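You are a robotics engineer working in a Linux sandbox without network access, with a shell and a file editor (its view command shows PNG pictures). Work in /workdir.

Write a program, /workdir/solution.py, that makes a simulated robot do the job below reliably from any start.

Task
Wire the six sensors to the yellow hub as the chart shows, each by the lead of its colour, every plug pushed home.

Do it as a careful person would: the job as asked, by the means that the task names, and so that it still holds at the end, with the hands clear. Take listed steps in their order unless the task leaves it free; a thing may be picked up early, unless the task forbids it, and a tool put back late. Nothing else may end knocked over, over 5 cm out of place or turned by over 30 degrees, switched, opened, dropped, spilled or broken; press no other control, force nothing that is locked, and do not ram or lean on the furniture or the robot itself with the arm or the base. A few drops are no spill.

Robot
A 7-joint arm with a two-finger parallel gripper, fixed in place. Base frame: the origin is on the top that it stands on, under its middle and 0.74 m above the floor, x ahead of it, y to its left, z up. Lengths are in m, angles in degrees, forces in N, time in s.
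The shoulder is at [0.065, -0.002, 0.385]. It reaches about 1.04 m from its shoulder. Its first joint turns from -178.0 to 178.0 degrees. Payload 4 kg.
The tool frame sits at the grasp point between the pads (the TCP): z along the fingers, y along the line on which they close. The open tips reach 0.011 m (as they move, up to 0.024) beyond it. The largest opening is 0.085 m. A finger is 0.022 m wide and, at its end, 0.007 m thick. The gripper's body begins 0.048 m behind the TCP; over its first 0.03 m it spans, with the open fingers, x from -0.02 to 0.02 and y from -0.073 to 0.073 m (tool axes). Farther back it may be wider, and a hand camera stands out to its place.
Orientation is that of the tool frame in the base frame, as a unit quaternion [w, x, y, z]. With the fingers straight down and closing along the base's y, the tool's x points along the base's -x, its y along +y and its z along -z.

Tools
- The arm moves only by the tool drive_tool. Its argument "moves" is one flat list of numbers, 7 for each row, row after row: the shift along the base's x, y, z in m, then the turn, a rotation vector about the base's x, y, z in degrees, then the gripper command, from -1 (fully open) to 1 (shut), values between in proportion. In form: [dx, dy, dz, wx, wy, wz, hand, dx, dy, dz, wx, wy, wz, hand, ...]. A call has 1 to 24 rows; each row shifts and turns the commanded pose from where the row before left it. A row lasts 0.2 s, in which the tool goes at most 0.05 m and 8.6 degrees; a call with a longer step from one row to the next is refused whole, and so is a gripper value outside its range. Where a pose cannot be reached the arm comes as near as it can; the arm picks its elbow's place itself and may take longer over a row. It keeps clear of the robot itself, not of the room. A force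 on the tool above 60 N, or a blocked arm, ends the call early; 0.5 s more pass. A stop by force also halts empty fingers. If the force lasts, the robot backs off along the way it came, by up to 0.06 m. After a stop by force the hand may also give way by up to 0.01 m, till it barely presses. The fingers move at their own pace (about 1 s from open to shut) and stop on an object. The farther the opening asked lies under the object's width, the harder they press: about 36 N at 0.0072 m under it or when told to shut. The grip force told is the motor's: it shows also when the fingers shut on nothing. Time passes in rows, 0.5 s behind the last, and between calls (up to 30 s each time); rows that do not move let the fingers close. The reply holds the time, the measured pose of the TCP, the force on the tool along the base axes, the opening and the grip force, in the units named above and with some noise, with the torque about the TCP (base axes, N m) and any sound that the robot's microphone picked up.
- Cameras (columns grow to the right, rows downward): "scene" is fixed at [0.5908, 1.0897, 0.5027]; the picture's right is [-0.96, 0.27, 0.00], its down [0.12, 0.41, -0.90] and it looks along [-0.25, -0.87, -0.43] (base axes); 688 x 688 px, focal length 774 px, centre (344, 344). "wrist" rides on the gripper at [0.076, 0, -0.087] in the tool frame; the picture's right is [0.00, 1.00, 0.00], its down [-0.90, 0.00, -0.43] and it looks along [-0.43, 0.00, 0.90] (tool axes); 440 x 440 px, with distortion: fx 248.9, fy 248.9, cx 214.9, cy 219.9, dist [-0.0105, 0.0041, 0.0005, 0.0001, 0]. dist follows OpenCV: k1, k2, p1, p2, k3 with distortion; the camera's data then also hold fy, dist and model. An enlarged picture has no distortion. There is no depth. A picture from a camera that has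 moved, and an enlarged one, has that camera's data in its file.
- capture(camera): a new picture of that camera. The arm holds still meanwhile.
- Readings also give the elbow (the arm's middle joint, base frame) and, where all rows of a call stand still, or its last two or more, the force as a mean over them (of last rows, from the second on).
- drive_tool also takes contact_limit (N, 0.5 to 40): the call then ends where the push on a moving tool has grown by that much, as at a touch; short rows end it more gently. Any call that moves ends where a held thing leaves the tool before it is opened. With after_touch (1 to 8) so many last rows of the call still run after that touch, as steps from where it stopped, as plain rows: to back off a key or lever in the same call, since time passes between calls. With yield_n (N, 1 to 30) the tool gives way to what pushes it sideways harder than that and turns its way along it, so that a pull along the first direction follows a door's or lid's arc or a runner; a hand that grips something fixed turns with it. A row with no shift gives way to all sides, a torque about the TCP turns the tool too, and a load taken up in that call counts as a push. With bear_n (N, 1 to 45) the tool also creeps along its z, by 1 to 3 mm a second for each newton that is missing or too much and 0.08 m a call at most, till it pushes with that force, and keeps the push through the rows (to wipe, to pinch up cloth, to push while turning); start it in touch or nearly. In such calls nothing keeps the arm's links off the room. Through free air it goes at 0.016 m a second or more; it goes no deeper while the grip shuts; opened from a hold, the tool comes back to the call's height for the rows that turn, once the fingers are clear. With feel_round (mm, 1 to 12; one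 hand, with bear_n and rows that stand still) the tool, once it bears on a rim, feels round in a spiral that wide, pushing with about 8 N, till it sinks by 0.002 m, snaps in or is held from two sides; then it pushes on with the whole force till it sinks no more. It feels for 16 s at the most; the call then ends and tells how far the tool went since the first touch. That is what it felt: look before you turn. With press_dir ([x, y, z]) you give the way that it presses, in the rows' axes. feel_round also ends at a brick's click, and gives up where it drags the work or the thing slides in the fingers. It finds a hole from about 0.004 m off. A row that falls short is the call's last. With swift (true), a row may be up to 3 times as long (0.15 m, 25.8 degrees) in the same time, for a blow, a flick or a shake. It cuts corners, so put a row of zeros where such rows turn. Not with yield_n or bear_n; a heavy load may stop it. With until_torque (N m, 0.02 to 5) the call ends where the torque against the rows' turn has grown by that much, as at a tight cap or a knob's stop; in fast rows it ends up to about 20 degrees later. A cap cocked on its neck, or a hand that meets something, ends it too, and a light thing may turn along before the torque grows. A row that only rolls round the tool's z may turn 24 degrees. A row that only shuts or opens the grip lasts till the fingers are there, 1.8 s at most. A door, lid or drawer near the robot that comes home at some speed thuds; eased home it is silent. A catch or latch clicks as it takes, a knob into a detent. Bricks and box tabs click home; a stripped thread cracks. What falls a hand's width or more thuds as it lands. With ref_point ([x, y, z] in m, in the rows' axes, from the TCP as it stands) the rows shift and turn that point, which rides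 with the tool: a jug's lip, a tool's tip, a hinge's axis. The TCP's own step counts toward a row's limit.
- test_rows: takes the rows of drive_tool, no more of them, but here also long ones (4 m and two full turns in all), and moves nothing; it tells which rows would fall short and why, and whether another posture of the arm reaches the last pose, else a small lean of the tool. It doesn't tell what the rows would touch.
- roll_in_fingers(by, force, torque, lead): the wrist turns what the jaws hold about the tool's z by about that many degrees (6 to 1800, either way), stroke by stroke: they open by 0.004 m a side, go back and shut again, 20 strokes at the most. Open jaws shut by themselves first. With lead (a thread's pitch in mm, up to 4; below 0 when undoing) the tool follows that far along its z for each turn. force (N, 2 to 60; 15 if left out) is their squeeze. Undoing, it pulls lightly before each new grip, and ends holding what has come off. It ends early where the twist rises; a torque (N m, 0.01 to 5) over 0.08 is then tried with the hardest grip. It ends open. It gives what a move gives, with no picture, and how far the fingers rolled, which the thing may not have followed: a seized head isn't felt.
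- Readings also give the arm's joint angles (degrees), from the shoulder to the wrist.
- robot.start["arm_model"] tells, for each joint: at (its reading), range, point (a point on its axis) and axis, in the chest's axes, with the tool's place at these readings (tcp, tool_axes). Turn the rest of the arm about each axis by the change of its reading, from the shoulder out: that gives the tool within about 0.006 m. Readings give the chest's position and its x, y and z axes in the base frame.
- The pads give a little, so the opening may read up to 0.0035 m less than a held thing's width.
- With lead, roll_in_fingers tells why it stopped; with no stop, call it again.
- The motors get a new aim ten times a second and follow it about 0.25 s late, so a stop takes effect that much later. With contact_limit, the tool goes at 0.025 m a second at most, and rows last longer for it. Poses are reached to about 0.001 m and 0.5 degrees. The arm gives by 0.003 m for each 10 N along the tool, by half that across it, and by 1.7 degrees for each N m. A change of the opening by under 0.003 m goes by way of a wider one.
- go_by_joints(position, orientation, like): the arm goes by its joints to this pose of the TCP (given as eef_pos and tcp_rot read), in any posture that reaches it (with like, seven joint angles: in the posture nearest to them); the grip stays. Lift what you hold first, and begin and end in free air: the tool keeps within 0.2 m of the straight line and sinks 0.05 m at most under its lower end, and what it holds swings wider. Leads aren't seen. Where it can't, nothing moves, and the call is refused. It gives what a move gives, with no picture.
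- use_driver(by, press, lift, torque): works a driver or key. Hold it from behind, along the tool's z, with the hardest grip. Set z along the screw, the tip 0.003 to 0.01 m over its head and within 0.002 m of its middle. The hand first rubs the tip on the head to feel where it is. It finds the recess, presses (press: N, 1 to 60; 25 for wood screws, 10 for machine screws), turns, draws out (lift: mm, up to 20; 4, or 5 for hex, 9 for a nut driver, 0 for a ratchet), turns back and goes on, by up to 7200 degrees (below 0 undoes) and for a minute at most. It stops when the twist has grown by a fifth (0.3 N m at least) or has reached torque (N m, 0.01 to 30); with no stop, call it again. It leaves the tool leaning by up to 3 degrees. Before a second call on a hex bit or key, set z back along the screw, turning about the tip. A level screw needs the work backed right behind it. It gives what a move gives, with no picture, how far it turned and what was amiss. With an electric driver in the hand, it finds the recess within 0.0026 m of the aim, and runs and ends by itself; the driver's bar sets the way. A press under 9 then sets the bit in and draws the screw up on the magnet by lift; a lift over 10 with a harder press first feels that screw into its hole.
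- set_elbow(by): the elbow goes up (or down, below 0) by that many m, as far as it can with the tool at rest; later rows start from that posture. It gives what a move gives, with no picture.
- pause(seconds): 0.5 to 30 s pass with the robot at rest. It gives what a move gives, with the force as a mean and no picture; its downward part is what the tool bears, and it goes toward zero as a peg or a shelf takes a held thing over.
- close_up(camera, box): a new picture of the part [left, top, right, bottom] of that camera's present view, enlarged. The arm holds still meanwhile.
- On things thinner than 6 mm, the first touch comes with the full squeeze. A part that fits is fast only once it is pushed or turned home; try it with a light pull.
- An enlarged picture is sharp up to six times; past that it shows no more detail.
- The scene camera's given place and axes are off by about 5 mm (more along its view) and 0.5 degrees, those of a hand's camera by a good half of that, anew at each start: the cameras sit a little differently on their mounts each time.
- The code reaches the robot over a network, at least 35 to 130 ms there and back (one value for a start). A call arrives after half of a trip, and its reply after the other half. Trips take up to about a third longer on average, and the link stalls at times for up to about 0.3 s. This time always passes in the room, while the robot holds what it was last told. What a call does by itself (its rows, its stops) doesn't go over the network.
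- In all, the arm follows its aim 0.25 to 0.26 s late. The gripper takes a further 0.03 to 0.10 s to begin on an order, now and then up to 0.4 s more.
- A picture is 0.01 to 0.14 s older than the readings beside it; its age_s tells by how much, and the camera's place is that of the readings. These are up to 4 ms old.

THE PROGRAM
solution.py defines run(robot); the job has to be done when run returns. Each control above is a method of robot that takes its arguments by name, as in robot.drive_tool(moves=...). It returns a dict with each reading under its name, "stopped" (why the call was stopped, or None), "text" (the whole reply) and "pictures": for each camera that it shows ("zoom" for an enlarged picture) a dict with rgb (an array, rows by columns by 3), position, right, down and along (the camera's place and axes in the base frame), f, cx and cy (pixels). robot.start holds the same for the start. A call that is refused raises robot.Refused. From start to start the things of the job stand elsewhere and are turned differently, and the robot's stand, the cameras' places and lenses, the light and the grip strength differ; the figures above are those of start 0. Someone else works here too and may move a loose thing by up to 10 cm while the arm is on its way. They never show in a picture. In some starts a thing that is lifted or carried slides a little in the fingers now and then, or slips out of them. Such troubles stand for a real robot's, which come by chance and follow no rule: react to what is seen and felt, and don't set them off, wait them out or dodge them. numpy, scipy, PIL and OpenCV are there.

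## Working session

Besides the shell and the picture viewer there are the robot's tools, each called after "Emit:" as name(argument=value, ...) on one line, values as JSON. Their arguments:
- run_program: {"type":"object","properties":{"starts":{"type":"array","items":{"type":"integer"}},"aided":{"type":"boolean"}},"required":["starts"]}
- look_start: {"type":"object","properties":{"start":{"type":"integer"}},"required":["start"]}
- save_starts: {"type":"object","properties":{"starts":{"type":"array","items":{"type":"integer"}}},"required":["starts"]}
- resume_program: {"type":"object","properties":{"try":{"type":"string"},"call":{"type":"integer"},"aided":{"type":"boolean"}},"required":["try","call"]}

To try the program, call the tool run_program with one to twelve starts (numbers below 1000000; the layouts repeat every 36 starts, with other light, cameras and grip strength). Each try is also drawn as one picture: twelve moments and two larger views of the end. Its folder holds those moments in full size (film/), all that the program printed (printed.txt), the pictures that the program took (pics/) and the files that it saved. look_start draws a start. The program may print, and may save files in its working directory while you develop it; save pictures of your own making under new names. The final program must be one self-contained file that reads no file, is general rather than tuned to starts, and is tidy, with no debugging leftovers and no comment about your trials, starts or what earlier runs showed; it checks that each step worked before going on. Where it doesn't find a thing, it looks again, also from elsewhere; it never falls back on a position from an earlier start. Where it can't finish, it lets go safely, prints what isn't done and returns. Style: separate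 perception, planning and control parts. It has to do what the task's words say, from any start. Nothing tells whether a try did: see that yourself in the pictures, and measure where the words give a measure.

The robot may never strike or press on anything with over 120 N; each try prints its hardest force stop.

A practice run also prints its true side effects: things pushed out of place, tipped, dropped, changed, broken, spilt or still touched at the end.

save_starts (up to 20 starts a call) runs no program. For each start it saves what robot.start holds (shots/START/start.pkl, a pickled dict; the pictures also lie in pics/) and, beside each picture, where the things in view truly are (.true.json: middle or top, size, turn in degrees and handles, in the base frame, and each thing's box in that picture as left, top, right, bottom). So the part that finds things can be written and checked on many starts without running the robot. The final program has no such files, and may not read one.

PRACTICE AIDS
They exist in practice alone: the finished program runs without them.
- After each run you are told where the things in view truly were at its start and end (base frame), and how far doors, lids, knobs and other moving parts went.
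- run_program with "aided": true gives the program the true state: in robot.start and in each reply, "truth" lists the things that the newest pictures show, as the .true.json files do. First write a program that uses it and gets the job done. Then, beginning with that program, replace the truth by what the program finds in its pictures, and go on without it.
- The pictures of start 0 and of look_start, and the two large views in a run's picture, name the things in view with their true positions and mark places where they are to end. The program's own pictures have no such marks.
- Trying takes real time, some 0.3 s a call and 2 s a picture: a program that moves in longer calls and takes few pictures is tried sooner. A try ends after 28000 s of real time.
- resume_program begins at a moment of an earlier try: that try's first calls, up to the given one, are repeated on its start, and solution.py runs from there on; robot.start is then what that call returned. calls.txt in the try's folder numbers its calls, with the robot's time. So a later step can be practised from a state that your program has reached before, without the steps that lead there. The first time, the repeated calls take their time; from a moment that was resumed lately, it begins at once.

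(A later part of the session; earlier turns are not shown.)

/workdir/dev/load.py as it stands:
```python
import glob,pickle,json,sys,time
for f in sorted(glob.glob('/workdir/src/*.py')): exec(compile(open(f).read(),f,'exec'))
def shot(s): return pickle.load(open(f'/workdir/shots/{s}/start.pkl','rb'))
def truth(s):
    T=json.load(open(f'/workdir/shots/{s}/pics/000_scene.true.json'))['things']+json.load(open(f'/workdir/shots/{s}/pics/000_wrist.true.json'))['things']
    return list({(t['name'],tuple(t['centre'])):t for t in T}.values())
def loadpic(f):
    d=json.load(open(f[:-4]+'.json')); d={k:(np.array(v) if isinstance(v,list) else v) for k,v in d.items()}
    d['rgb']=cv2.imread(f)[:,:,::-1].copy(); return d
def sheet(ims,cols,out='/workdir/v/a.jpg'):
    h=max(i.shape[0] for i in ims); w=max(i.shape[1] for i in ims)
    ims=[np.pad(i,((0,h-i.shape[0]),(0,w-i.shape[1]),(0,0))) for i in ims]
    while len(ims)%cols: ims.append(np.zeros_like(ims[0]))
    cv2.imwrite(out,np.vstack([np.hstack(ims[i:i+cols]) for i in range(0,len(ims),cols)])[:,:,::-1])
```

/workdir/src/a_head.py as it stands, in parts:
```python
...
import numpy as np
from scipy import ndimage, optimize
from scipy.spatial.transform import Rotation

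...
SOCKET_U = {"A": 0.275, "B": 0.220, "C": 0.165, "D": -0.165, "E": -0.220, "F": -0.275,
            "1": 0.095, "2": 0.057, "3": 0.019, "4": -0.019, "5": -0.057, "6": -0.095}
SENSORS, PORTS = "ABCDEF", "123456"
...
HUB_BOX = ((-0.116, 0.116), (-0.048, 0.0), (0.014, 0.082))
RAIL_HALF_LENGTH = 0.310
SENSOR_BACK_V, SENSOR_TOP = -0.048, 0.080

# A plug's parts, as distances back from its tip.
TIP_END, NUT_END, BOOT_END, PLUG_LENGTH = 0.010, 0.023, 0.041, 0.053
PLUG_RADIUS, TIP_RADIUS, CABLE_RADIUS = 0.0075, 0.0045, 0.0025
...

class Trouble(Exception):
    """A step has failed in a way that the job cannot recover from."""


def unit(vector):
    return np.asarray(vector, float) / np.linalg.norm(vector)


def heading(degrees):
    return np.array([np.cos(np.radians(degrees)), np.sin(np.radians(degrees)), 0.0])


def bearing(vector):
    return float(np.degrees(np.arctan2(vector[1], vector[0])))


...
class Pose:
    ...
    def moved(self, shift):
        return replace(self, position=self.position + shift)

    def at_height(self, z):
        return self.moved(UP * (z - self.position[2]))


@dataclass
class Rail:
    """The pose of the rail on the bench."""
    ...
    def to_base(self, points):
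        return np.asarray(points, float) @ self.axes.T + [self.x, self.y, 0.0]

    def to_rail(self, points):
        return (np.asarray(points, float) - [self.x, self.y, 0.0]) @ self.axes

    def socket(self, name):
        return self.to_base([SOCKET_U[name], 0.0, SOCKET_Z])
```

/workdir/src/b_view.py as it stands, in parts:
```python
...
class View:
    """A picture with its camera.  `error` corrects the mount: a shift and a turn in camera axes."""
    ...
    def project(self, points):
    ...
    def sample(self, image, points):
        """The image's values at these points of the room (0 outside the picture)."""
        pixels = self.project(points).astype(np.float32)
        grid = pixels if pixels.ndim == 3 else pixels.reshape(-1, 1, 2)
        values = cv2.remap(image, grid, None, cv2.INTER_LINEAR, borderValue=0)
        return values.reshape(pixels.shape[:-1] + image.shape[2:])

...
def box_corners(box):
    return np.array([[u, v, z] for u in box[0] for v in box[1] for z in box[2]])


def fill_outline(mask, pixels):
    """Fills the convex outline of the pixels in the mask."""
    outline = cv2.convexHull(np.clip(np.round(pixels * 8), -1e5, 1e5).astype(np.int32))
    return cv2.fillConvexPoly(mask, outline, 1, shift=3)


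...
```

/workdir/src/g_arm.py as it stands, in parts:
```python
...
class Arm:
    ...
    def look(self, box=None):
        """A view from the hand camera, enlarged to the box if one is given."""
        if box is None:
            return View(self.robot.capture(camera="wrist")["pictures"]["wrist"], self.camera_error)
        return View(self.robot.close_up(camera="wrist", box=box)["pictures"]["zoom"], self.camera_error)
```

View /workdir/v/a.jpg

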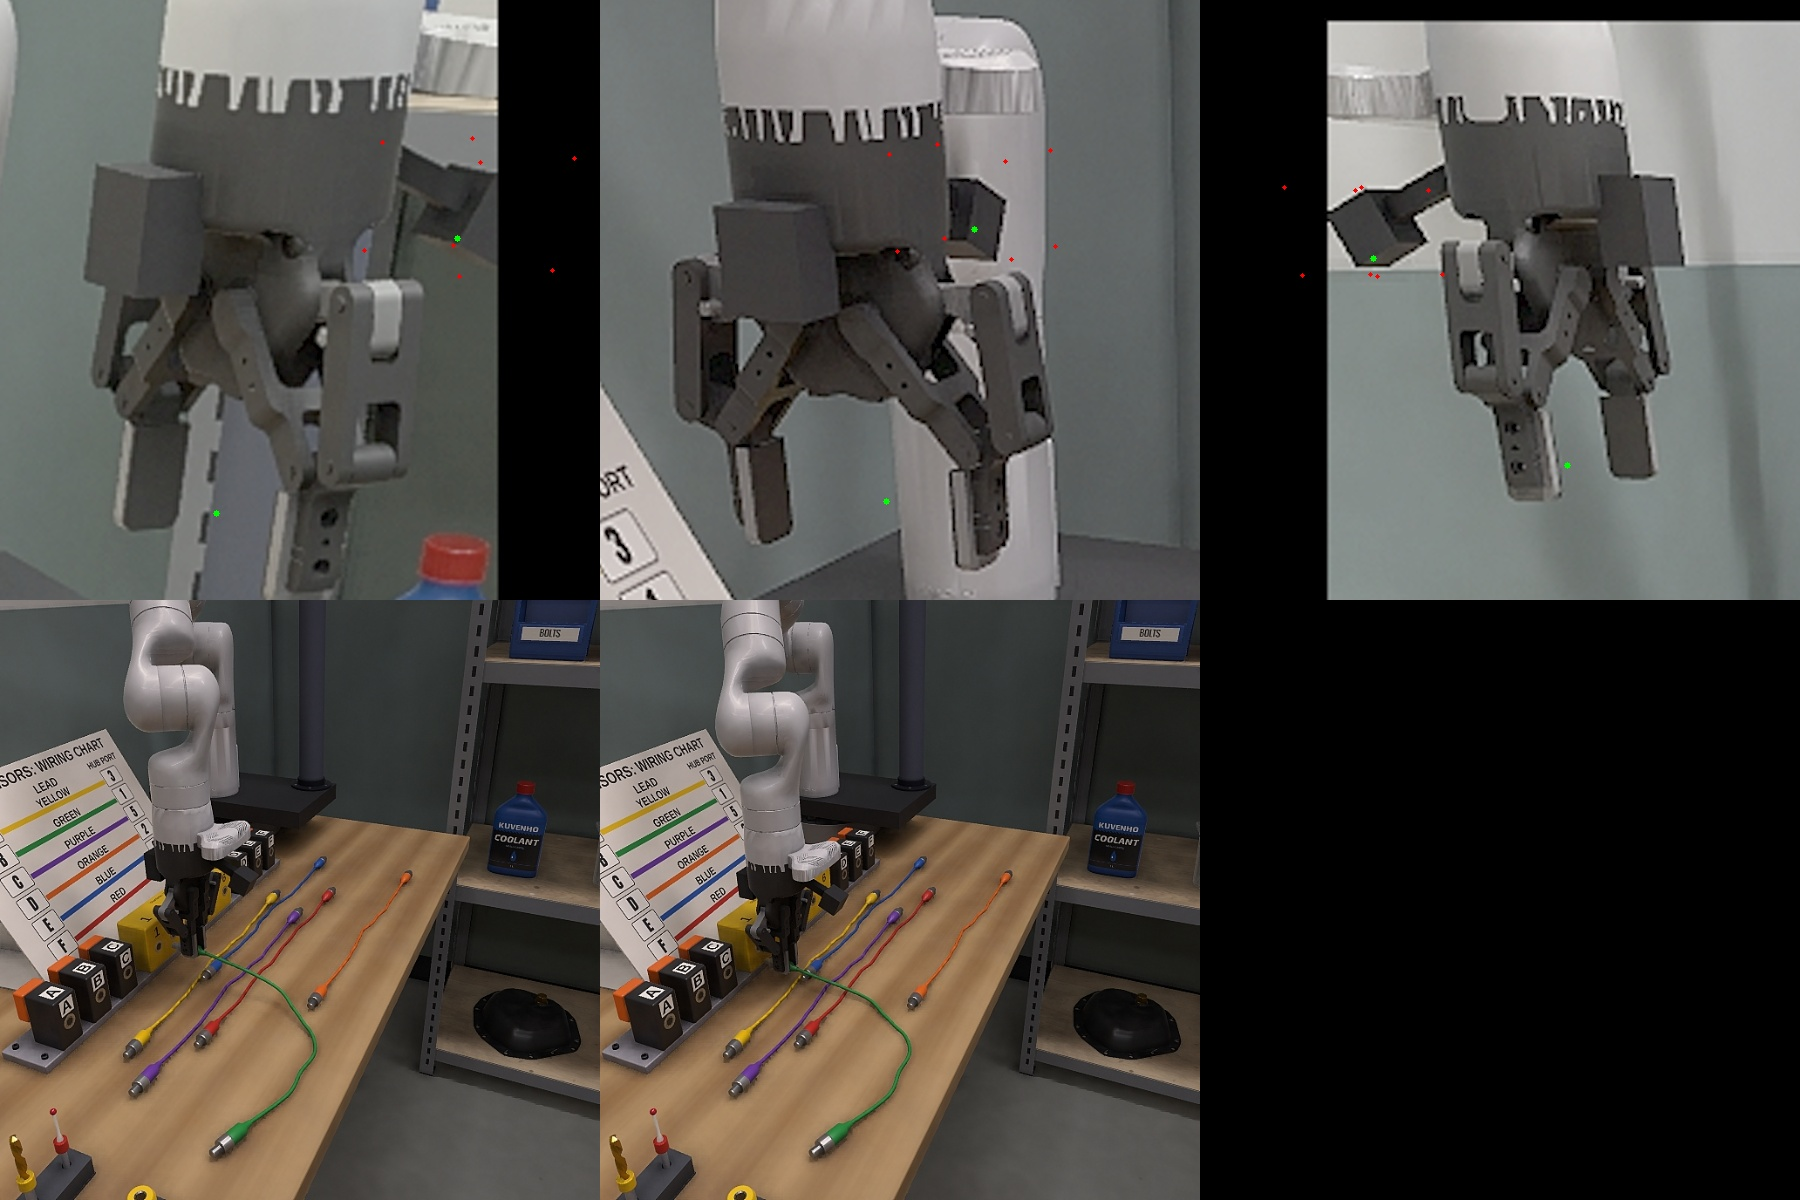

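```bash
cd /workdir
python3 - <<'E'
p='/workdir/src/a_head.py'; s=open(p).read()
a=s.index('# A plug\'s parts'); b=s.index('class Trouble')
s=s[:a]+'''# A plug's parts, as distances back from its tip; pushed home, it is in by HOME_DEPTH.
HOME_DEPTH, NUT_END, GRIP_BACK, BOOT_END, PLUG_LENGTH = 0.0106, 0.023, 0.035, 0.041, 0.053
PLUG_RADIUS, CABLE_RADIUS, CABLE_LENGTH = 0.0075, 0.0025, 0.36
# The coloured boot: distance from the tip, radius, and the radius's change with that distance.
BOOT_PROFILE = np.array([(s, 0.0073, 0.0) for s in (0.025, 0.029, 0.033, 0.037, 0.040)]
                        + [(s, 0.0032 + 0.2 * (PLUG_LENGTH - s), -0.2) for s in (0.046, 0.048, 0.050, 0.052)]
                        + [(0.056, 0.0024, 0.0)])

# Shares of red, green and blue in each lead's colour and in the bench's wood.
LEAD_CHROMA = {"yellow": (0.498, 0.402, 0.100), "green": (0.230, 0.515, 0.255),
               "purple": (0.346, 0.217, 0.437), "orange": (0.585, 0.282, 0.133),
               "blue": (0.215, 0.293, 0.492), "red": (0.646, 0.198, 0.156)}
COLOURS = tuple(LEAD_CHROMA)
LEAST_SHARE = np.array([0.44, 0.28, 0.27, 0.42, 0.14, 0.28])
WOOD_CHROMA = np.array([0.422, 0.339, 0.239])

CAMERA_AT = np.array([0.0763, 0.0, -0.0871])
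CAMERA_AXES = np.array([[0.0, -0.90259, -0.43051], [1.0, 0.0, 0.0], [0.0, -0.43051, 0.90259]])
CAMERA_TILT = 25.5
FULL_OPENING, FINGER_REACH, FINGER_HALF_WIDTH, FINGER_THICKNESS = 0.085, 0.024, 0.011, 0.007
SHOULDER = np.array([0.06, 0.0, 0.385])
STAND_BOX = ((-0.25, 0.125), (-0.11, 0.225), (0.0, 0.104))
WRIST_TO_TCP = 0.310
WRIST_RANGE = (0.275, 0.720)
UP = np.array([0.0, 0.0, 1.0])


'''+s[b:]
s=s.replace('''    """A step has failed in a way that the job cannot recover from."""
''','''    """A step has failed in a way that the job cannot recover from."""


class Mishap(Exception):
    """A step has failed, and the bench needs a new look."""
''')
s=s.replace("from scipy import ndimage, optimize\n","from scipy import ndimage, optimize, sparse\nfrom scipy.spatial import cKDTree\n")
s=s.replace('''    def at_height(self, z):
        return self.moved(UP * (z - self.position[2]))
''','''    def at_height(self, z):
        return self.moved(UP * (z - self.position[2]))

    def drawn_back(self, distance):
        return self.moved(-distance * self.axes[:, 2])
''')
open(p,'w').write(s)
E
cat > src/d_leads.py <<'E'
# ---------------------------------------------------------------------------
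# Perception: colours of the leads
# ---------------------------------------------------------------------------
def white_balance(view, rail):
    """Gains for red, green and blue that give the bench's wood its standard colour and a brightness of 1."""
    spots = np.stack(np.meshgrid(np.linspace(-0.25, 0.3, 40), np.linspace(0.03, 0.25, 20), [0.0]), -1)
    spots = rail.to_base(spots.reshape(-1, 3))
    return WOOD_CHROMA / np.median(view.sample(view.rgb.astype(np.float32), spots[view.shows(spots)]), axis=0)


def beyond_plain(chroma):
    """How far a chroma lies from all blends of wood and grey."""
    to_grey = 1 / 3 - WOOD_CHROMA
    offset = np.asarray(chroma) - WOOD_CHROMA
    return offset - np.clip(offset @ to_grey / (to_grey @ to_grey), 0, 1)[..., None] * to_grey


def colour_labels(lit):
    """For each pixel of a white-balanced image the index of its lead colour, or -1."""
    brightness = lit.sum(-1, keepdims=True)
    offset = beyond_plain(lit / np.maximum(brightness, 1e-3)) * np.minimum(brightness / 0.3, 1)
    colours = beyond_plain(list(LEAD_CHROMA.values()))
    sizes = np.linalg.norm(colours, axis=1)
    along = offset @ colours.T / sizes
    nearest = along.argmax(-1)
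    return np.where(along.max(-1) > (LEAST_SHARE * sizes)[nearest], nearest, -1)


def square(size):
    return np.ones((int(size) | 1,) * 2, np.uint8)


class Sight:
    """An enlarged view, split into the leads' colours."""

    def __init__(self, view, gains):
        self.view = view
        lit = cv2.GaussianBlur(view.rgb.astype(np.float32), (0, 0), 0.7) * np.float32(gains)
        self.labels = colour_labels(cv2.resize(lit, None, fx=2, fy=2))
        self.blue_share = lit[..., 2] / np.maximum(lit.sum(-1), 1e-3)
        dark = (lit.sum(-1) < 0.6) & (self.blue_share > 0.29) & (self.labels[::2, ::2] < 0)
        self.hidden = cv2.dilate(cv2.morphologyEx(dark.astype(np.uint8), cv2.MORPH_OPEN, square(19)), square(7)) > 0
        self.depths = {}

    def depth_map(self, colour):
        """How many pixels inside the colour's outline each pixel lies; the outline runs on under other leads."""
        if colour not in self.depths:
            mask = cv2.morphologyEx(np.uint8(self.labels == COLOURS.index(colour)), cv2.MORPH_OPEN, square(3))
            closed = cv2.morphologyEx(mask, cv2.MORPH_CLOSE, square(0.018 * self.view.f / self.view.position[2]))
            mask |= closed & cv2.dilate(np.uint8(self.labels >= 0), square(3))
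            mask = cv2.morphologyEx(mask, cv2.MORPH_CLOSE, square(5))
            holes, count = ndimage.label(1 - mask)
            mask[np.bincount(holes.ravel())[holes] < (0.02 * self.view.f / self.view.position[2]) ** 2] = 1
            inside, outside = (cv2.distanceTransform(part, cv2.DIST_L2, 5) for part in (mask, 1 - mask))
            signed = np.where(mask, inside - 0.5, 0.5 - np.minimum(outside, 200))
            self.depths[colour] = cv2.resize(signed, None, fx=0.5, fy=0.5, interpolation=cv2.INTER_AREA) / 2
        return self.depths[colour]

    def inside(self, colour, points):
        """How far inside the colour's outline the points appear (below 0 outside, NaN if not shown)."""
        pixels = self.view.project(points)
        values = ndimage.map_coordinates(self.depth_map(colour), pixels.T[::-1], order=1, cval=np.nan)
        return values * ((points - self.view.position) @ self.view.axes[:, 2]) / self.view.f


# ---------------------------------------------------------------------------
# Perception: plugs
# ---------------------------------------------------------------------------
@dataclass
class Plug:
    """A plug: its tip, the direction in which the tip points, and how ill it matches the pictures."""
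    colour: str
    tip: np.ndarray
    way: np.ndarray
    misfit: float = 0.0

    def back(self, distance):
        return self.tip - np.multiply.outer(distance, self.way)

    @property
    def middle(self):
        return self.back(GRIP_BACK)

    @property
    def seen(self):
        return self.misfit < 0.0011

    def in_tool(self, pose):
        axes = pose.axes
        return replace(self, tip=(self.tip - pose.position) @ axes, way=self.way @ axes)

    def in_base(self, pose):
        axes = pose.axes
        return replace(self, tip=pose.position + axes @ self.tip, way=axes @ self.way)


def plug_outline(plug, eye):
    """Points on the outline of the plug's coloured part, as seen from the eye."""
    distance, radius, slope = BOOT_PROFILE.T
    ray = unit(plug.back(BOOT_END) - eye)
    facing = unit((ray @ plug.way) * plug.way - ray)
    side = np.cross(facing, plug.way)
    lean = np.clip(slope * (ray @ plug.way) / abs(ray @ facing), -0.95, 0.95)
    centres = plug.back(distance) + np.outer(radius * lean, facing)
    across = np.outer(radius * np.sqrt(1 - lean ** 2), side)
    angles = np.radians(np.linspace(-55, 55, 7))
    rim = plug.back(NUT_END) + radius[0] * (np.outer(np.cos(angles), facing) + np.outer(np.sin(angles), side))
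    return np.vstack([centres + across, centres - across, rim])


def outline_misses(plug, sights):
    return np.concatenate([sight.inside(plug.colour, plug_outline(plug, sight.view.position)) for sight in sights])


def fit_plug(guess, sights, spread, up=UP):
    """Moves the plug until its outline matches the sights.

    `spread` tells how far it may be from the guess: along, sideways and up in m, then turned and tilted in radians.
    """
    side = unit(np.cross(up, guess.way))
    top = np.cross(guess.way, side)

    def plug_at(change):
        along, sideways, lift, swing, tilt = change[:5] * spread
        way = unit(guess.way + swing * side + tilt * top)
        return Plug(guess.colour, guess.middle + along * guess.way + sideways * side + lift * top + GRIP_BACK * way, way)

    def misses(change):
        """The last of the changes is how much wider than true the colour's outline appears."""
        return outline_misses(plug_at(change), sights) - 0.0005 * change[5]

    def residuals(change):
        scaled = np.nan_to_num(misses(change)) / 0.0005
        return np.concatenate([np.sign(scaled) * np.sqrt(2 * np.sqrt(1 + scaled ** 2) - 2), change])

    def slopes(change):
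        here = residuals(change)
        return np.column_stack([(residuals(change + step) - here) / 0.01 for step in 0.01 * np.eye(6)])

    change = optimize.least_squares(residuals, np.zeros(6), slopes, max_nfev=30, xtol=1e-3, ftol=1e-4).x
    change[5] = np.clip(change[5], -1, 2)
    left = np.abs(misses(change))
    left = left[np.isfinite(left)]
    return replace(plug_at(change), misfit=np.minimum(left, 0.003).mean() if len(left) >= 20 else np.inf)


def metal_share(plug, sights):
    """How much of the nut and the tip looks like bare metal."""
    points = plug.back(np.linspace(0.003, NUT_END - 0.003, 9))
    shares = np.concatenate([sight.view.sample(sight.blue_share, points) for sight in sights])
    return np.sum(np.abs(shares - 1 / 3) < 0.055) / max(np.sum(shares > 0), 1)


def sights_of(point, stations):
    """Of each station the sight that shows the point best, if any does."""
    def shows(sight):
        return sight.view.shows(point, margin=20) and not sight.view.sample(np.uint8(sight.hidden), point)

    def off_centre(sight):
        return np.linalg.norm(sight.view.project(point) - len(sight.view.rgb) / 2)

    return [min(filter(shows, sights), key=off_centre) for sights in stations if any(map(shows, sights))]


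def plug_at_boot(colour, boot, sights):
    """The plug that best fits a thick spot of a lead."""
    def misfit(plug):
        return np.fmin(np.abs(outline_misses(plug, sights)), 0.004).mean()

    guesses = [Plug(colour, boot + 0.033 * heading(angle), heading(angle)) for angle in range(0, 360, 15)]
    plug = fit_plug(min(guesses, key=misfit), sights, [0.01, 0.01, 0.01, 0.5, 0.3])
    return replace(plug, misfit=plug.misfit + 0.002 * max(0.0, 0.5 - metal_share(plug, sights)))


def home_plug(colour, rail, socket):
    return Plug(colour, rail.socket(socket) - HOME_DEPTH * rail.outward, -rail.outward)


def plug_in_socket(colour, rail, socket, stations):
    """The plug of this colour that sticks in the socket, home or not, or None."""
    home = home_plug(colour, rail, socket)
    sights = sights_of(home.middle, stations)
    if len(sights) < 2:
        return None
    plug = fit_plug(home, sights, [0.006, 0.0015, 0.0015, 0.05, 0.05])
    u, v, z = rail.to_rail(plug.middle) - rail.to_rail(home.middle)
    return plug if plug.misfit < 0.0016 and np.hypot(u, z) < 0.006 and v < HOME_DEPTH + 0.002 else None


# ---------------------------------------------------------------------------
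# Perception: whole leads
# ---------------------------------------------------------------------------
@dataclass
class Lead:
    """What a survey shows of one lead."""
    colour: str
    cable: np.ndarray   # all points found along the cable's middle
    path: np.ndarray    # the cable's course in even steps, from the first end to the second
    ends: list          # its two plugs, or none if it is not in view
    sockets: list       # for each end the socket that it sticks in, or None

    def path_from(self, end):
        return self.path[::-1] if end else self.path


def lead_volume(stations, colour, grid, levels):
    """How deep inside the colour's outline each cell lies in the least favourable of the stations' views."""
    rows, columns = grid.shape[:2]
    cells = np.float32([[0, 0], [columns - 1, 0], [0, rows - 1], [columns - 1, rows - 1]])
    corners = grid[[0, 0, -1, -1], [0, -1, 0, -1]]
    lowest = np.full((len(levels), rows, columns), np.nan, np.float32)
    votes = np.zeros(lowest.shape, np.uint8)
    for sights in stations:
        seen = np.full(lowest.shape, np.nan, np.float32)
        for sight in sights:
            view, along = sight.view, sight.view.axes[:, 2]
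            depths = np.where(sight.hidden, np.nan, sight.depth_map(colour)).astype(np.float32)
            scale = np.float32((grid - view.position) @ along / view.f)
            for layer, level in zip(seen, levels):
                to_pixels = cv2.getPerspectiveTransform(cells, np.float32(view.project(corners + UP * level)))
                values = cv2.warpPerspective(depths, to_pixels, (columns, rows), borderValue=np.nan,
                                             flags=cv2.INTER_LINEAR | cv2.WARP_INVERSE_MAP)
                np.fmax(layer, values * (scale + np.float32(level * along[2] / view.f)), out=layer)
        lowest, votes = np.fmin(lowest, seen), votes + np.isfinite(seen)
    return np.where(votes >= 2, np.maximum(lowest, -0.003), -0.003)


def lead_points(stations, colour, rail):
    """Points along the middle of a lead, with its radius at each, carved from several views."""
    u, v = np.meshgrid(np.arange(*SURVEY_U, 0.0015), np.arange(*SURVEY_V, 0.0015))
    grid = rail.to_base(np.stack([u, v, 0 * u], -1))
    levels = np.arange(0.0, 0.1, 0.0025)
    volume = lead_volume(stations, colour, grid, levels)
    if colour == "yellow":
        volume[:, (np.abs(u) < HUB_BOX[0][1] + 0.01) & (v < 0.008)] = -0.003
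    volume[:, (np.abs(u) < RAIL_BOX[0][1]) & (v < 0.003)] = -0.003
    radius = volume.max(0)
    weights = np.maximum(volume - (radius - 0.001), 0) * (radius > 0)
    moment, mass = (cv2.GaussianBlur(np.float32(layer), (0, 0), 1.5)
                    for layer in (np.tensordot(levels, weights, 1), weights.sum(0)))
    ridge = (radius > 0.0005) & (radius > cv2.dilate(radius, square(3)) - 0.0008)
    pieces, count = ndimage.label(cv2.dilate(np.uint8(ridge), square(3)))
    ridge &= np.bincount(pieces[ridge], minlength=count + 1)[pieces] >= 8
    return grid[ridge] + np.outer(np.maximum(moment[ridge] / mass[ridge], CABLE_RADIUS), UP), radius[ridge]


def off_axis(points, plug, length=PLUG_LENGTH):
    """How far the points lie from the plug's axis, seen from above."""
    axis = plug.back(np.linspace(0, length, 20))
    return np.linalg.norm(points[:, None, :2] - axis[:, :2], axis=-1).min(1)


def find_plugs(stations, colour, points, radii, known):
    """The known plugs, made up to two from the lead's thick spots."""
    found, untried = [], radii > 0.004
    for plug in known:
        untried &= off_axis(points, plug) > 0.012
    while untried.any() and len(found) < 8:
        boot = points[np.argmax(radii * untried)]
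        untried &= np.linalg.norm(points - boot, axis=1) > 0.02
        sights = sights_of(boot, stations)
        if len(sights) >= 2:
            found.append(plug_at_boot(colour, boot, sights))
    plugs = list(known)
    for plug in sorted(found, key=lambda plug: plug.misfit):
        if plug.seen and len(plugs) < 2 and all(np.linalg.norm(plug.middle - other.middle) > 0.012 for other in plugs):
            plugs.append(plug)
    return plugs


def trace_cable(points, plugs):
    """The cable's course from the first plug to the second, or as far as it can be followed."""
    nodes = np.vstack([plug.back(PLUG_LENGTH) for plug in plugs] + [points])
    gaps = np.linalg.norm(nodes[:, None] - nodes, axis=-1)
    graph = sparse.csr_matrix(np.where(gaps < (0.5 if len(plugs) == 2 else 0.04), gaps + gaps ** 2 / 0.01, 0))

    def farthest(start):
        costs, before = sparse.csgraph.dijkstra(graph, indices=start, return_predecessors=True)
        return int(np.argmax(np.where(np.isfinite(costs), costs, -1))), before

    labels = sparse.csgraph.connected_components(graph)[1]
    start = 0 if plugs else farthest(int(np.argmax(labels == np.bincount(labels).argmax())))[0]
    last, before = farthest(start)
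    order = [1 if len(plugs) == 2 else last]
    while order[-1] != start:
        order.append(before[order[-1]])
    course = nodes[order[::-1]]
    run = np.concatenate([[0], np.cumsum(np.linalg.norm(np.diff(course[:, :2], axis=0), axis=1))])
    even = np.column_stack([np.interp(np.arange(0, run[-1] + 1e-6, PATH_STEP), run, part) for part in course.T])
    return ndimage.gaussian_filter1d(even, 1.0, axis=0, mode="nearest")


def find_lead(stations, colour, rail, sockets):
    """The lead of this colour; an end whose plug is not made out gets a guessed one that is not `seen`."""
    points, radii = lead_points(stations, colour, rail)
    plugged = {socket: plug_in_socket(colour, rail, socket, stations) for socket in sockets}
    plugged = {socket: plug for socket, plug in plugged.items() if plug}
    ends = find_plugs(stations, colour, points, radii, list(plugged.values()))
    for plug in ends:
        points = points[off_axis(points, plug, PLUG_LENGTH - 0.01) > 0.012]
    points[points[:, 2] < 0.0055, 2] = CABLE_RADIUS
    path = trace_cable(points, ends) if len(points) > 10 else points
    if len(ends) < 2 and len(path) > 8:
        for course in [path, path[::-1]][len(ends):]:
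            way = heading(bearing(course[0] - course[6]))
            ends.append(Plug(colour, course[0] + NUT_END * way, way, np.inf))
    return Lead(colour, points, path, ends, (list(plugged) + [None, None])[:len(ends)])


E
python3 - <<'E'
p='/workdir/src/a_head.py'; s=open(p).read()
s=s.replace('RAIL_HALF_LENGTH = 0.310\n','RAIL_BOX = ((-0.305, 0.305), (-0.060, 0.001), (0.0, 0.082))\n')
s=s.replace('SENSOR_BACK_V, SENSOR_TOP = -0.048, 0.080\n','''SENSOR_BACK_V, SENSOR_TOP = -0.048, 0.080
# The part of the bench where the leads may lie, and the step in which cables are traced.
SURVEY_U, SURVEY_V, PATH_STEP = (-0.50, 0.48), (-0.05, 0.37), 0.005
''')
open(p,'w').write(s)
E
cat > dev/plot.py <<'E'
RGB={'yellow':(220,190,0),'green':(0,170,0),'purple':(160,40,220),'orange':(255,130,0),'blue':(30,80,255),'red':(255,0,0)}
def plot_leads(leads,rail,text=''):
    im=np.full((430,990,3),255,np.uint8)
    px=lambda P:[(int(x[0]*1000+500),int(375-x[1]*1000)) for x in rail.to_rail(np.array(P).reshape(-1,3))]
    cv2.rectangle(im,(195,375),(805,425),(200,200,200),-1)
    for k,u in SOCKET_U.items(): cv2.putText(im,k,(int(u*1000+495),392),0,0.45,(0,0,0))
    cv2.polylines(im,[np.array(px(box_corners(STAND_BOX)[[0,2,6,4]]))],True,(120,120,120))
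    for L in leads:
        for q,P in zip(px(L.cable),L.cable): cv2.circle(im,q,1 if P[2]<0.012 else 2,RGB[L.colour],-1)
        if len(L.path)>1: cv2.polylines(im,[np.array(px(L.path))],False,(60,60,60))
        for p,s in zip(L.ends,L.sockets):
            a,b,c=px([p.tip,p.back(0.023),p.back(0.048)])
            cv2.line(im,b,c,RGB[L.colour],13 if p.seen else 5); cv2.line(im,a,b,(90,90,90),6)
            cv2.putText(im,f'{p.misfit*1000:.1f} z{p.middle[2]*1000:.0f} t{np.degrees(p.way[2]):.0f}' if not s else f'{(rail.to_rail(p.tip)[1]+HOME_DEPTH)*1000:.1f}',(c[0]-15,c[1]-11),0,0.38,(0,0,0))
    cv2.putText(im,text,(5,14),0,0.45,(0,0,0)); cv2.rectangle(im,(0,0),(989,429),(0,0,0))
    return im
E
cat > /tmp/a.py <<'E'
exec(open('/workdir/dev/load.py').read()); exec(open('/workdir/dev/plot.py').read())
ims=[]
for s in [0,29,18,34,15]:
    D=pickle.load(open(f'/workdir/runs/008_start{s}/data.pkl','rb')); rail=Rail(*D['rail']); e=D['err']
    gains=white_balance(View(D['first'],e),rail)
    t=time.time()
    st=[[Sight(View(p,e),gains) for p in ps] for ps in D['survey']]
    leads=[find_lead(st,c,rail,'A3') for c in COLOURS]
    ims.append(plot_leads(leads,rail,f'{s} {time.time()-t:.1f}s'))
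sheet(ims,2)
E
python3 /tmp/a.py
```

```text
(no output)
```

View /workdir/v/a.jpg

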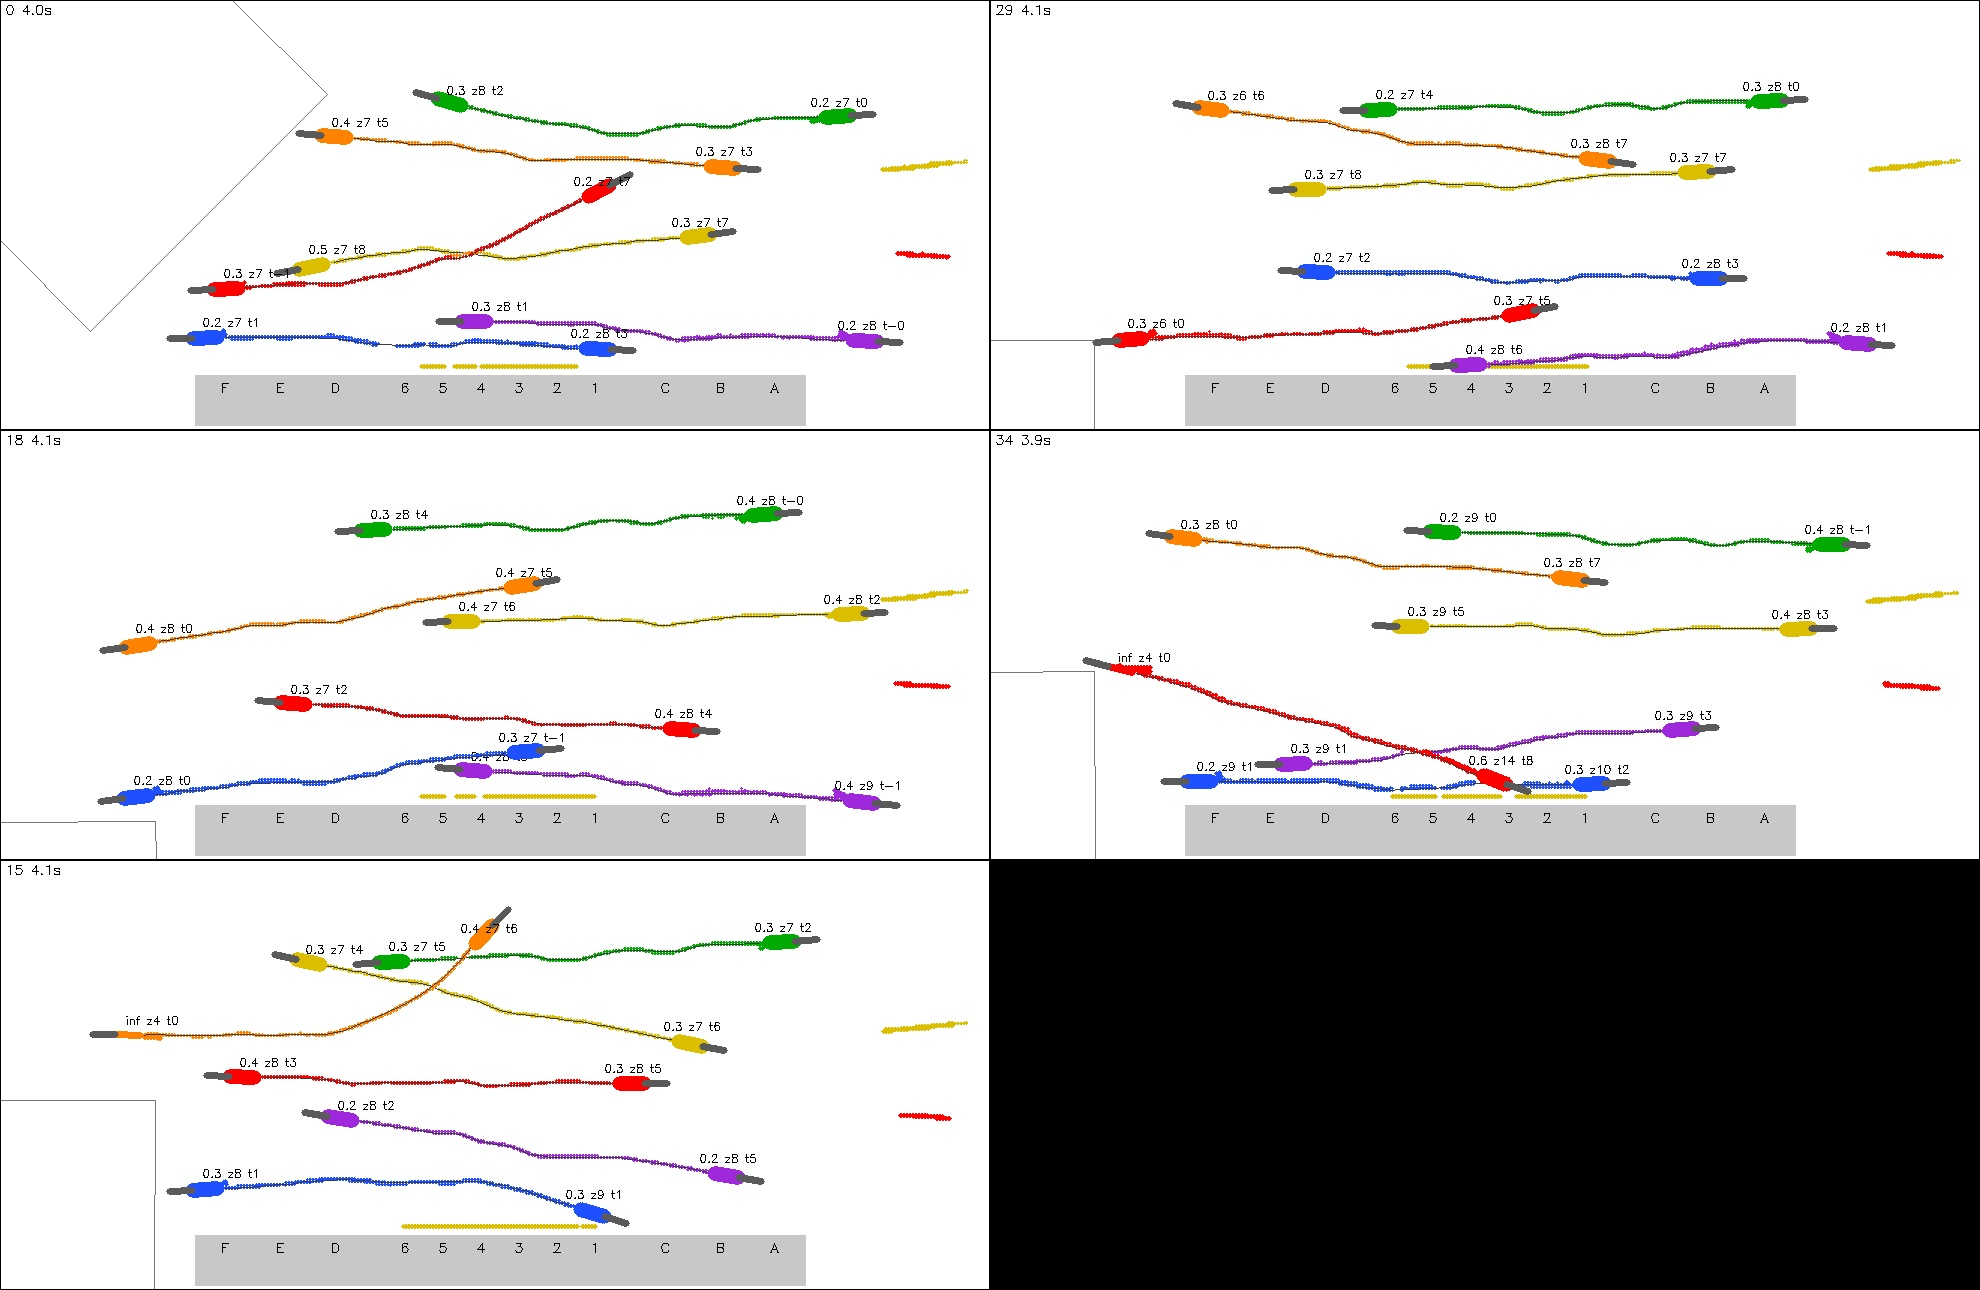

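```bash
cd /workdir && python3 - <<'E'
p='/workdir/src/d_leads.py'; s=open(p).read()
s=s.replace("def lead_volume(stations, colour, grid, levels):","def lead_volume(stations, colour, rail, grid, levels):")
s=s.replace('''            depths = np.where(sight.hidden, np.nan, sight.depth_map(colour)).astype(np.float32)
''','''            hidden = np.uint8(sight.hidden)
            if colour == "yellow":
                hub = fill_outline(0 * hidden, view.project(rail.to_base(box_corners(HUB_BOX))))
                hidden |= cv2.dilate(hub, square(9))
            depths = np.where(hidden, np.nan, sight.depth_map(colour)).astype(np.float32)
''')
s=s.replace('''    volume = lead_volume(stations, colour, grid, levels)
    if colour == "yellow":
        volume[:, (np.abs(u) < HUB_BOX[0][1] + 0.01) & (v < 0.008)] = -0.003
''','''    volume = lead_volume(stations, colour, rail, grid, levels)
''')
s=s.replace('''    path = trace_cable(points, ends) if len(points) > 10 else points
''','''    if len(points) < 20:
        return Lead(colour, points, points, [], [])
    path = trace_cable(points, ends)
    points = points[cKDTree(path).query(points)[0] < 0.03]
''')
open(p,'w').write(s)
E
cat > src/c_chart.py <<'E'
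# ---------------------------------------------------------------------------
# Perception: the chart
# ---------------------------------------------------------------------------
def chart_bars(rgb, gains):
    """The two ends of each coloured bar on the white chart, by colour; the sensor's end comes first."""
    lit = cv2.GaussianBlur(rgb.astype(np.float32), (0, 0), 0.7) * np.float32(gains)
    labels, brightness = colour_labels(lit), lit.sum(-1)
    white = (labels < 0) & (np.abs(lit[..., 2] / np.maximum(brightness, 1e-3) - 1 / 3) < 0.05) & (brightness > 0.9)
    bars = {}
    for index, colour in enumerate(COLOURS):
        pieces, count = ndimage.label(labels == index)
        longest = 0.15 * len(rgb)
        for piece in np.flatnonzero(np.bincount(pieces.ravel())[1:] > 100) + 1:
            mask = np.uint8(pieces == piece)
            pixels = np.argwhere(mask)[:, ::-1]
            _, spread, axes = np.linalg.svd(pixels - pixels.mean(0), full_matrices=False)
            along = (pixels - pixels.mean(0)) @ (axes[0] * np.sign(axes[0, 0]))
            around = cv2.dilate(mask, square(9)) > cv2.dilate(mask, square(5))
            if np.ptp(along) > longest and spread[1] < 0.12 * spread[0] and white[around].mean() > 0.5:
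                longest = np.ptp(along)
                bars[colour] = pixels.mean(0) + np.outer([along.max(), along.min()], axes[0] * np.sign(axes[0, 0]))
    return bars


def glyph_shape(ink):
    """The blot nearest to the patch's middle, stretched to a standard square."""
    pieces, count = ndimage.label(ink, np.ones((3, 3)))
    middle = np.array(ink.shape) / 2
    boxes = [(index + 1, box) for index, box in enumerate(ndimage.find_objects(pieces))
             if 0.3 < (box[0].stop - box[0].start) / len(ink) < 0.9]
    if not boxes:
        return np.zeros(24 * 24)
    piece, box = min(boxes, key=lambda item: np.linalg.norm(np.argwhere(pieces == item[0]) - middle, axis=1).mean())
    shape = cv2.GaussianBlur(cv2.resize(np.float32(pieces[box] == piece), (24, 24), interpolation=cv2.INTER_AREA), (0, 0), 1.5)
    return unit(shape.ravel() - shape.mean() + 1e-6)


def drawn_glyph(character):
    ink = cv2.putText(np.zeros((100, 100), np.uint8), character, (25, 75), cv2.FONT_HERSHEY_SIMPLEX, 2.2, 1, 9)
    if character == "1":
        cv2.line(ink, (36, 75), (62, 75), 1, 9)
    return glyph_shape(ink)


def read_column(patches, characters):
    """Gives each patch one of the characters, each character once; None if they are not clear."""
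    shapes = [glyph_shape(patch < (np.percentile(patch, 3) + np.percentile(patch, 80)) / 2) for patch in patches]
    likeness = np.array(shapes) @ np.array([drawn_glyph(character) for character in characters]).T
    rows, columns = optimize.linear_sum_assignment(-likeness)
    print(likeness[rows,columns].round(2), (likeness[rows,columns]-np.sort(likeness,1)[:,-2]).round(2))
    return [characters[column] for column in columns] if likeness[rows, columns].min() > 0.4 else None


def read_chart(view, gains):
    """The sensor and the hub port for each colour, or None.  The hand camera sees the chart upside down."""
    bars = chart_bars(view.rgb, gains)
    if len(bars) < len(COLOURS):
        return None
    colours = sorted(bars, key=lambda colour: -bars[colour][:, 1].mean())
    pitch, left, length = 64, 110, 390
    flat_ends = np.float32([(x, pitch * (row + 1)) for row in range(len(bars)) for x in (left, left + length)])
    to_flat, _ = cv2.findHomography(np.float32([bars[colour] for colour in colours]).reshape(-1, 2), flat_ends)
    flat = cv2.warpPerspective(view.rgb.mean(-1), to_flat, (2 * left + length, pitch * 7), flags=cv2.INTER_CUBIC)
    global FLAT; FLAT=flat
    columns = [read_column([flat[pitch * row + 32:pitch * row + 96, x - 32:x + 32] for row in range(len(bars))], names)
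               for x, names in ((left - 48, SENSORS), (left + length + 48, PORTS))]
    return dict(zip(colours, zip(*columns))) if all(columns) else None


E
cat > /tmp/a.py <<'E'
exec(open('/workdir/dev/load.py').read())
cal=pickle.load(open('dev/cal.pkl','rb'))
ims=[]
for f in sorted(glob.glob('runs/00[78]_start*/data.pkl')):
    D=pickle.load(open(f,'rb')); rail=Rail(*D['rail'])
    gains=white_balance(View(D.get('first') or D['survey']),rail)
    v=View(D['chart']); FLAT=None
    r=read_chart(v,gains); print(f,r and ' '.join(k[0]+''.join(x) for k,x in r.items()),len(chart_bars(v.rgb,gains)))
    ims.append(cv2.resize(np.dstack([FLAT.clip(0,255).astype(np.uint8)]*3),None,fx=.6,fy=.6) if FLAT is not None else cv2.resize(v.rgb,(270,270)))
sheet(ims,5)
E
python3 /tmp/a.py
```

```text
[0.71 0.67 0.89 0.82 0.84 0.76] [0.58 0.16 0.39 0.18 0.23 0.28]
[0.75 0.33 0.82 0.92 0.76 0.68] [ 0.24 -0.05  0.22  0.45  0.35  0.48]
runs/007_start0/data.pkl None 6
[0.7  0.51 0.68 0.62 0.79 0.62] [0.76 0.1  0.46 0.08 0.19 0.21]
[0.75 0.18 0.94 0.93 0.81 0.63] [ 0.23 -0.1   0.3   0.48  0.36  0.36]
runs/007_start1/data.pkl None 6
[0.73 0.66 0.85 0.79 0.84 0.83] [0.87 0.16 0.37 0.19 0.19 0.25]
[0.82 0.37 0.88 0.96 0.73 0.66] [ 0.31 -0.01  0.27  0.53  0.37  0.4 ]
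runs/007_start12/data.pkl None 6
[0.8  0.7  0.83 0.55 0.76 0.58] [0.87 0.19 0.36 0.02 0.25 0.2 ]
[0.79 0.36 0.87 0.93 0.85 0.74] [ 0.31 -0.02  0.3   0.53  0.4   0.39]
runs/007_start14/data.pkl None 6
[0.65 0.81 0.88 0.86 0.85 0.81] [0.59 0.25 0.3  0.15 0.23 0.26]
[0.79 0.25 0.88 0.94 0.73 0.55] [ 0.35 -0.05  0.28  0.46  0.3   0.26]
runs/007_start15/data.pkl None 6
[0.78 0.63 0.81 0.49 0.8  0.75] [0.83 0.11 0.44 0.   0.21 0.3 ]
[0.78 0.24 0.89 0.94 0.82 0.68] [ 0.3  -0.01  0.26  0.48  0.32  0.38]
runs/007_start17/data.pkl None 6
[0.71 0.49 0.68 0.83 0.81 0.77] [0.77 0.09 0.48 0.18 0.22 0.22]
[0.79 0.35 0.87 0.9  0.81 0.8 ] [ 0.29 -0.05  0.29  0.4   0.29  0.49]
runs/007_start19/data.pkl None 6
[0.68 0.82 0.85 0.78 0.78 0.81] [0.71 0.23 0.18 0.12 0.24 0.25]
[0.8  0.34 0.91 0.94 0.77 0.67] [ 0.33 -0.07  0.21  0.44  0.38  0.3 ]
runs/007_start24/data.pkl None 6
[0.69 0.41 0.87 0.61 0.7  0.75] [0.67 0.03 0.38 0.04 0.22 0.26]
[0.85 0.39 0.91 0.96 0.82 0.74] [0.37 0.   0.21 0.53 0.34 0.44]
runs/007_start29/data.pkl None 6
[0.69 0.46 0.69 0.32 0.73 0.79] [0.8  0.08 0.37 0.01 0.22 0.28]
[0.71 0.37 0.82 0.9  0.69 0.78] [0.23 0.   0.19 0.38 0.17 0.57]
runs/007_start33/data.pkl None 6
[0.56 0.54 0.72 0.77 0.82 0.64] [0.42 0.09 0.43 0.11 0.2  0.19]
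[0.81 0.17 0.77 0.94 0.86 0.64] [ 0.3  -0.05  0.21  0.57  0.35  0.34]
runs/007_start4/data.pkl None 6
[0.57 0.74 0.88 0.83 0.85 0.53] [0.41 0.11 0.34 0.09 0.19 0.22]
[0.77 0.29 0.8  0.92 0.74 0.77] [ 0.28 -0.03  0.23  0.45  0.23  0.4 ]
runs/007_start7/data.pkl None 6
[0.76 0.78 0.88 0.86 0.58 0.62] [0.88 0.19 0.37 0.22 0.23 0.23]
[0.55 0.23 0.81 0.92 0.87 0.82] [ 0.26 -0.03  0.25  0.35  0.35  0.63]
runs/008_start0/data.pkl None 6
[0.7  0.53 0.84 0.79 0.82 0.77] [0.82 0.15 0.26 0.12 0.17 0.3 ]
[0.55 0.18 0.87 0.94 0.81 0.59] [ 0.11 -0.02  0.33  0.45  0.31  0.31]
runs/008_start15/data.pkl None 6
[0.79 0.47 0.7  0.23 0.78 0.51] [0.96 0.04 0.44 0.04 0.13 0.21]
[0.81 0.19 0.88 0.92 0.82 0.77] [ 0.33 -0.04  0.23  0.46  0.36  0.56]
runs/008_start18/data.pkl None 6
[0.73 0.57 0.81 0.57 0.78 0.56] [0.66 0.12 0.38 0.1  0.19 0.22]
[0.72 0.19 0.89 0.95 0.83 0.67] [ 0.24 -0.02  0.23  0.46  0.37  0.28]
runs/008_start29/data.pkl None 6
[0.79 0.35 0.88 0.63 0.6  0.78] [0.89 0.   0.3  0.1  0.15 0.26]
[0.79 0.2  0.89 0.92 0.78 0.71] [ 0.31 -0.02  0.2   0.48  0.33  0.47]
runs/008_start34/data.pkl None 6
```

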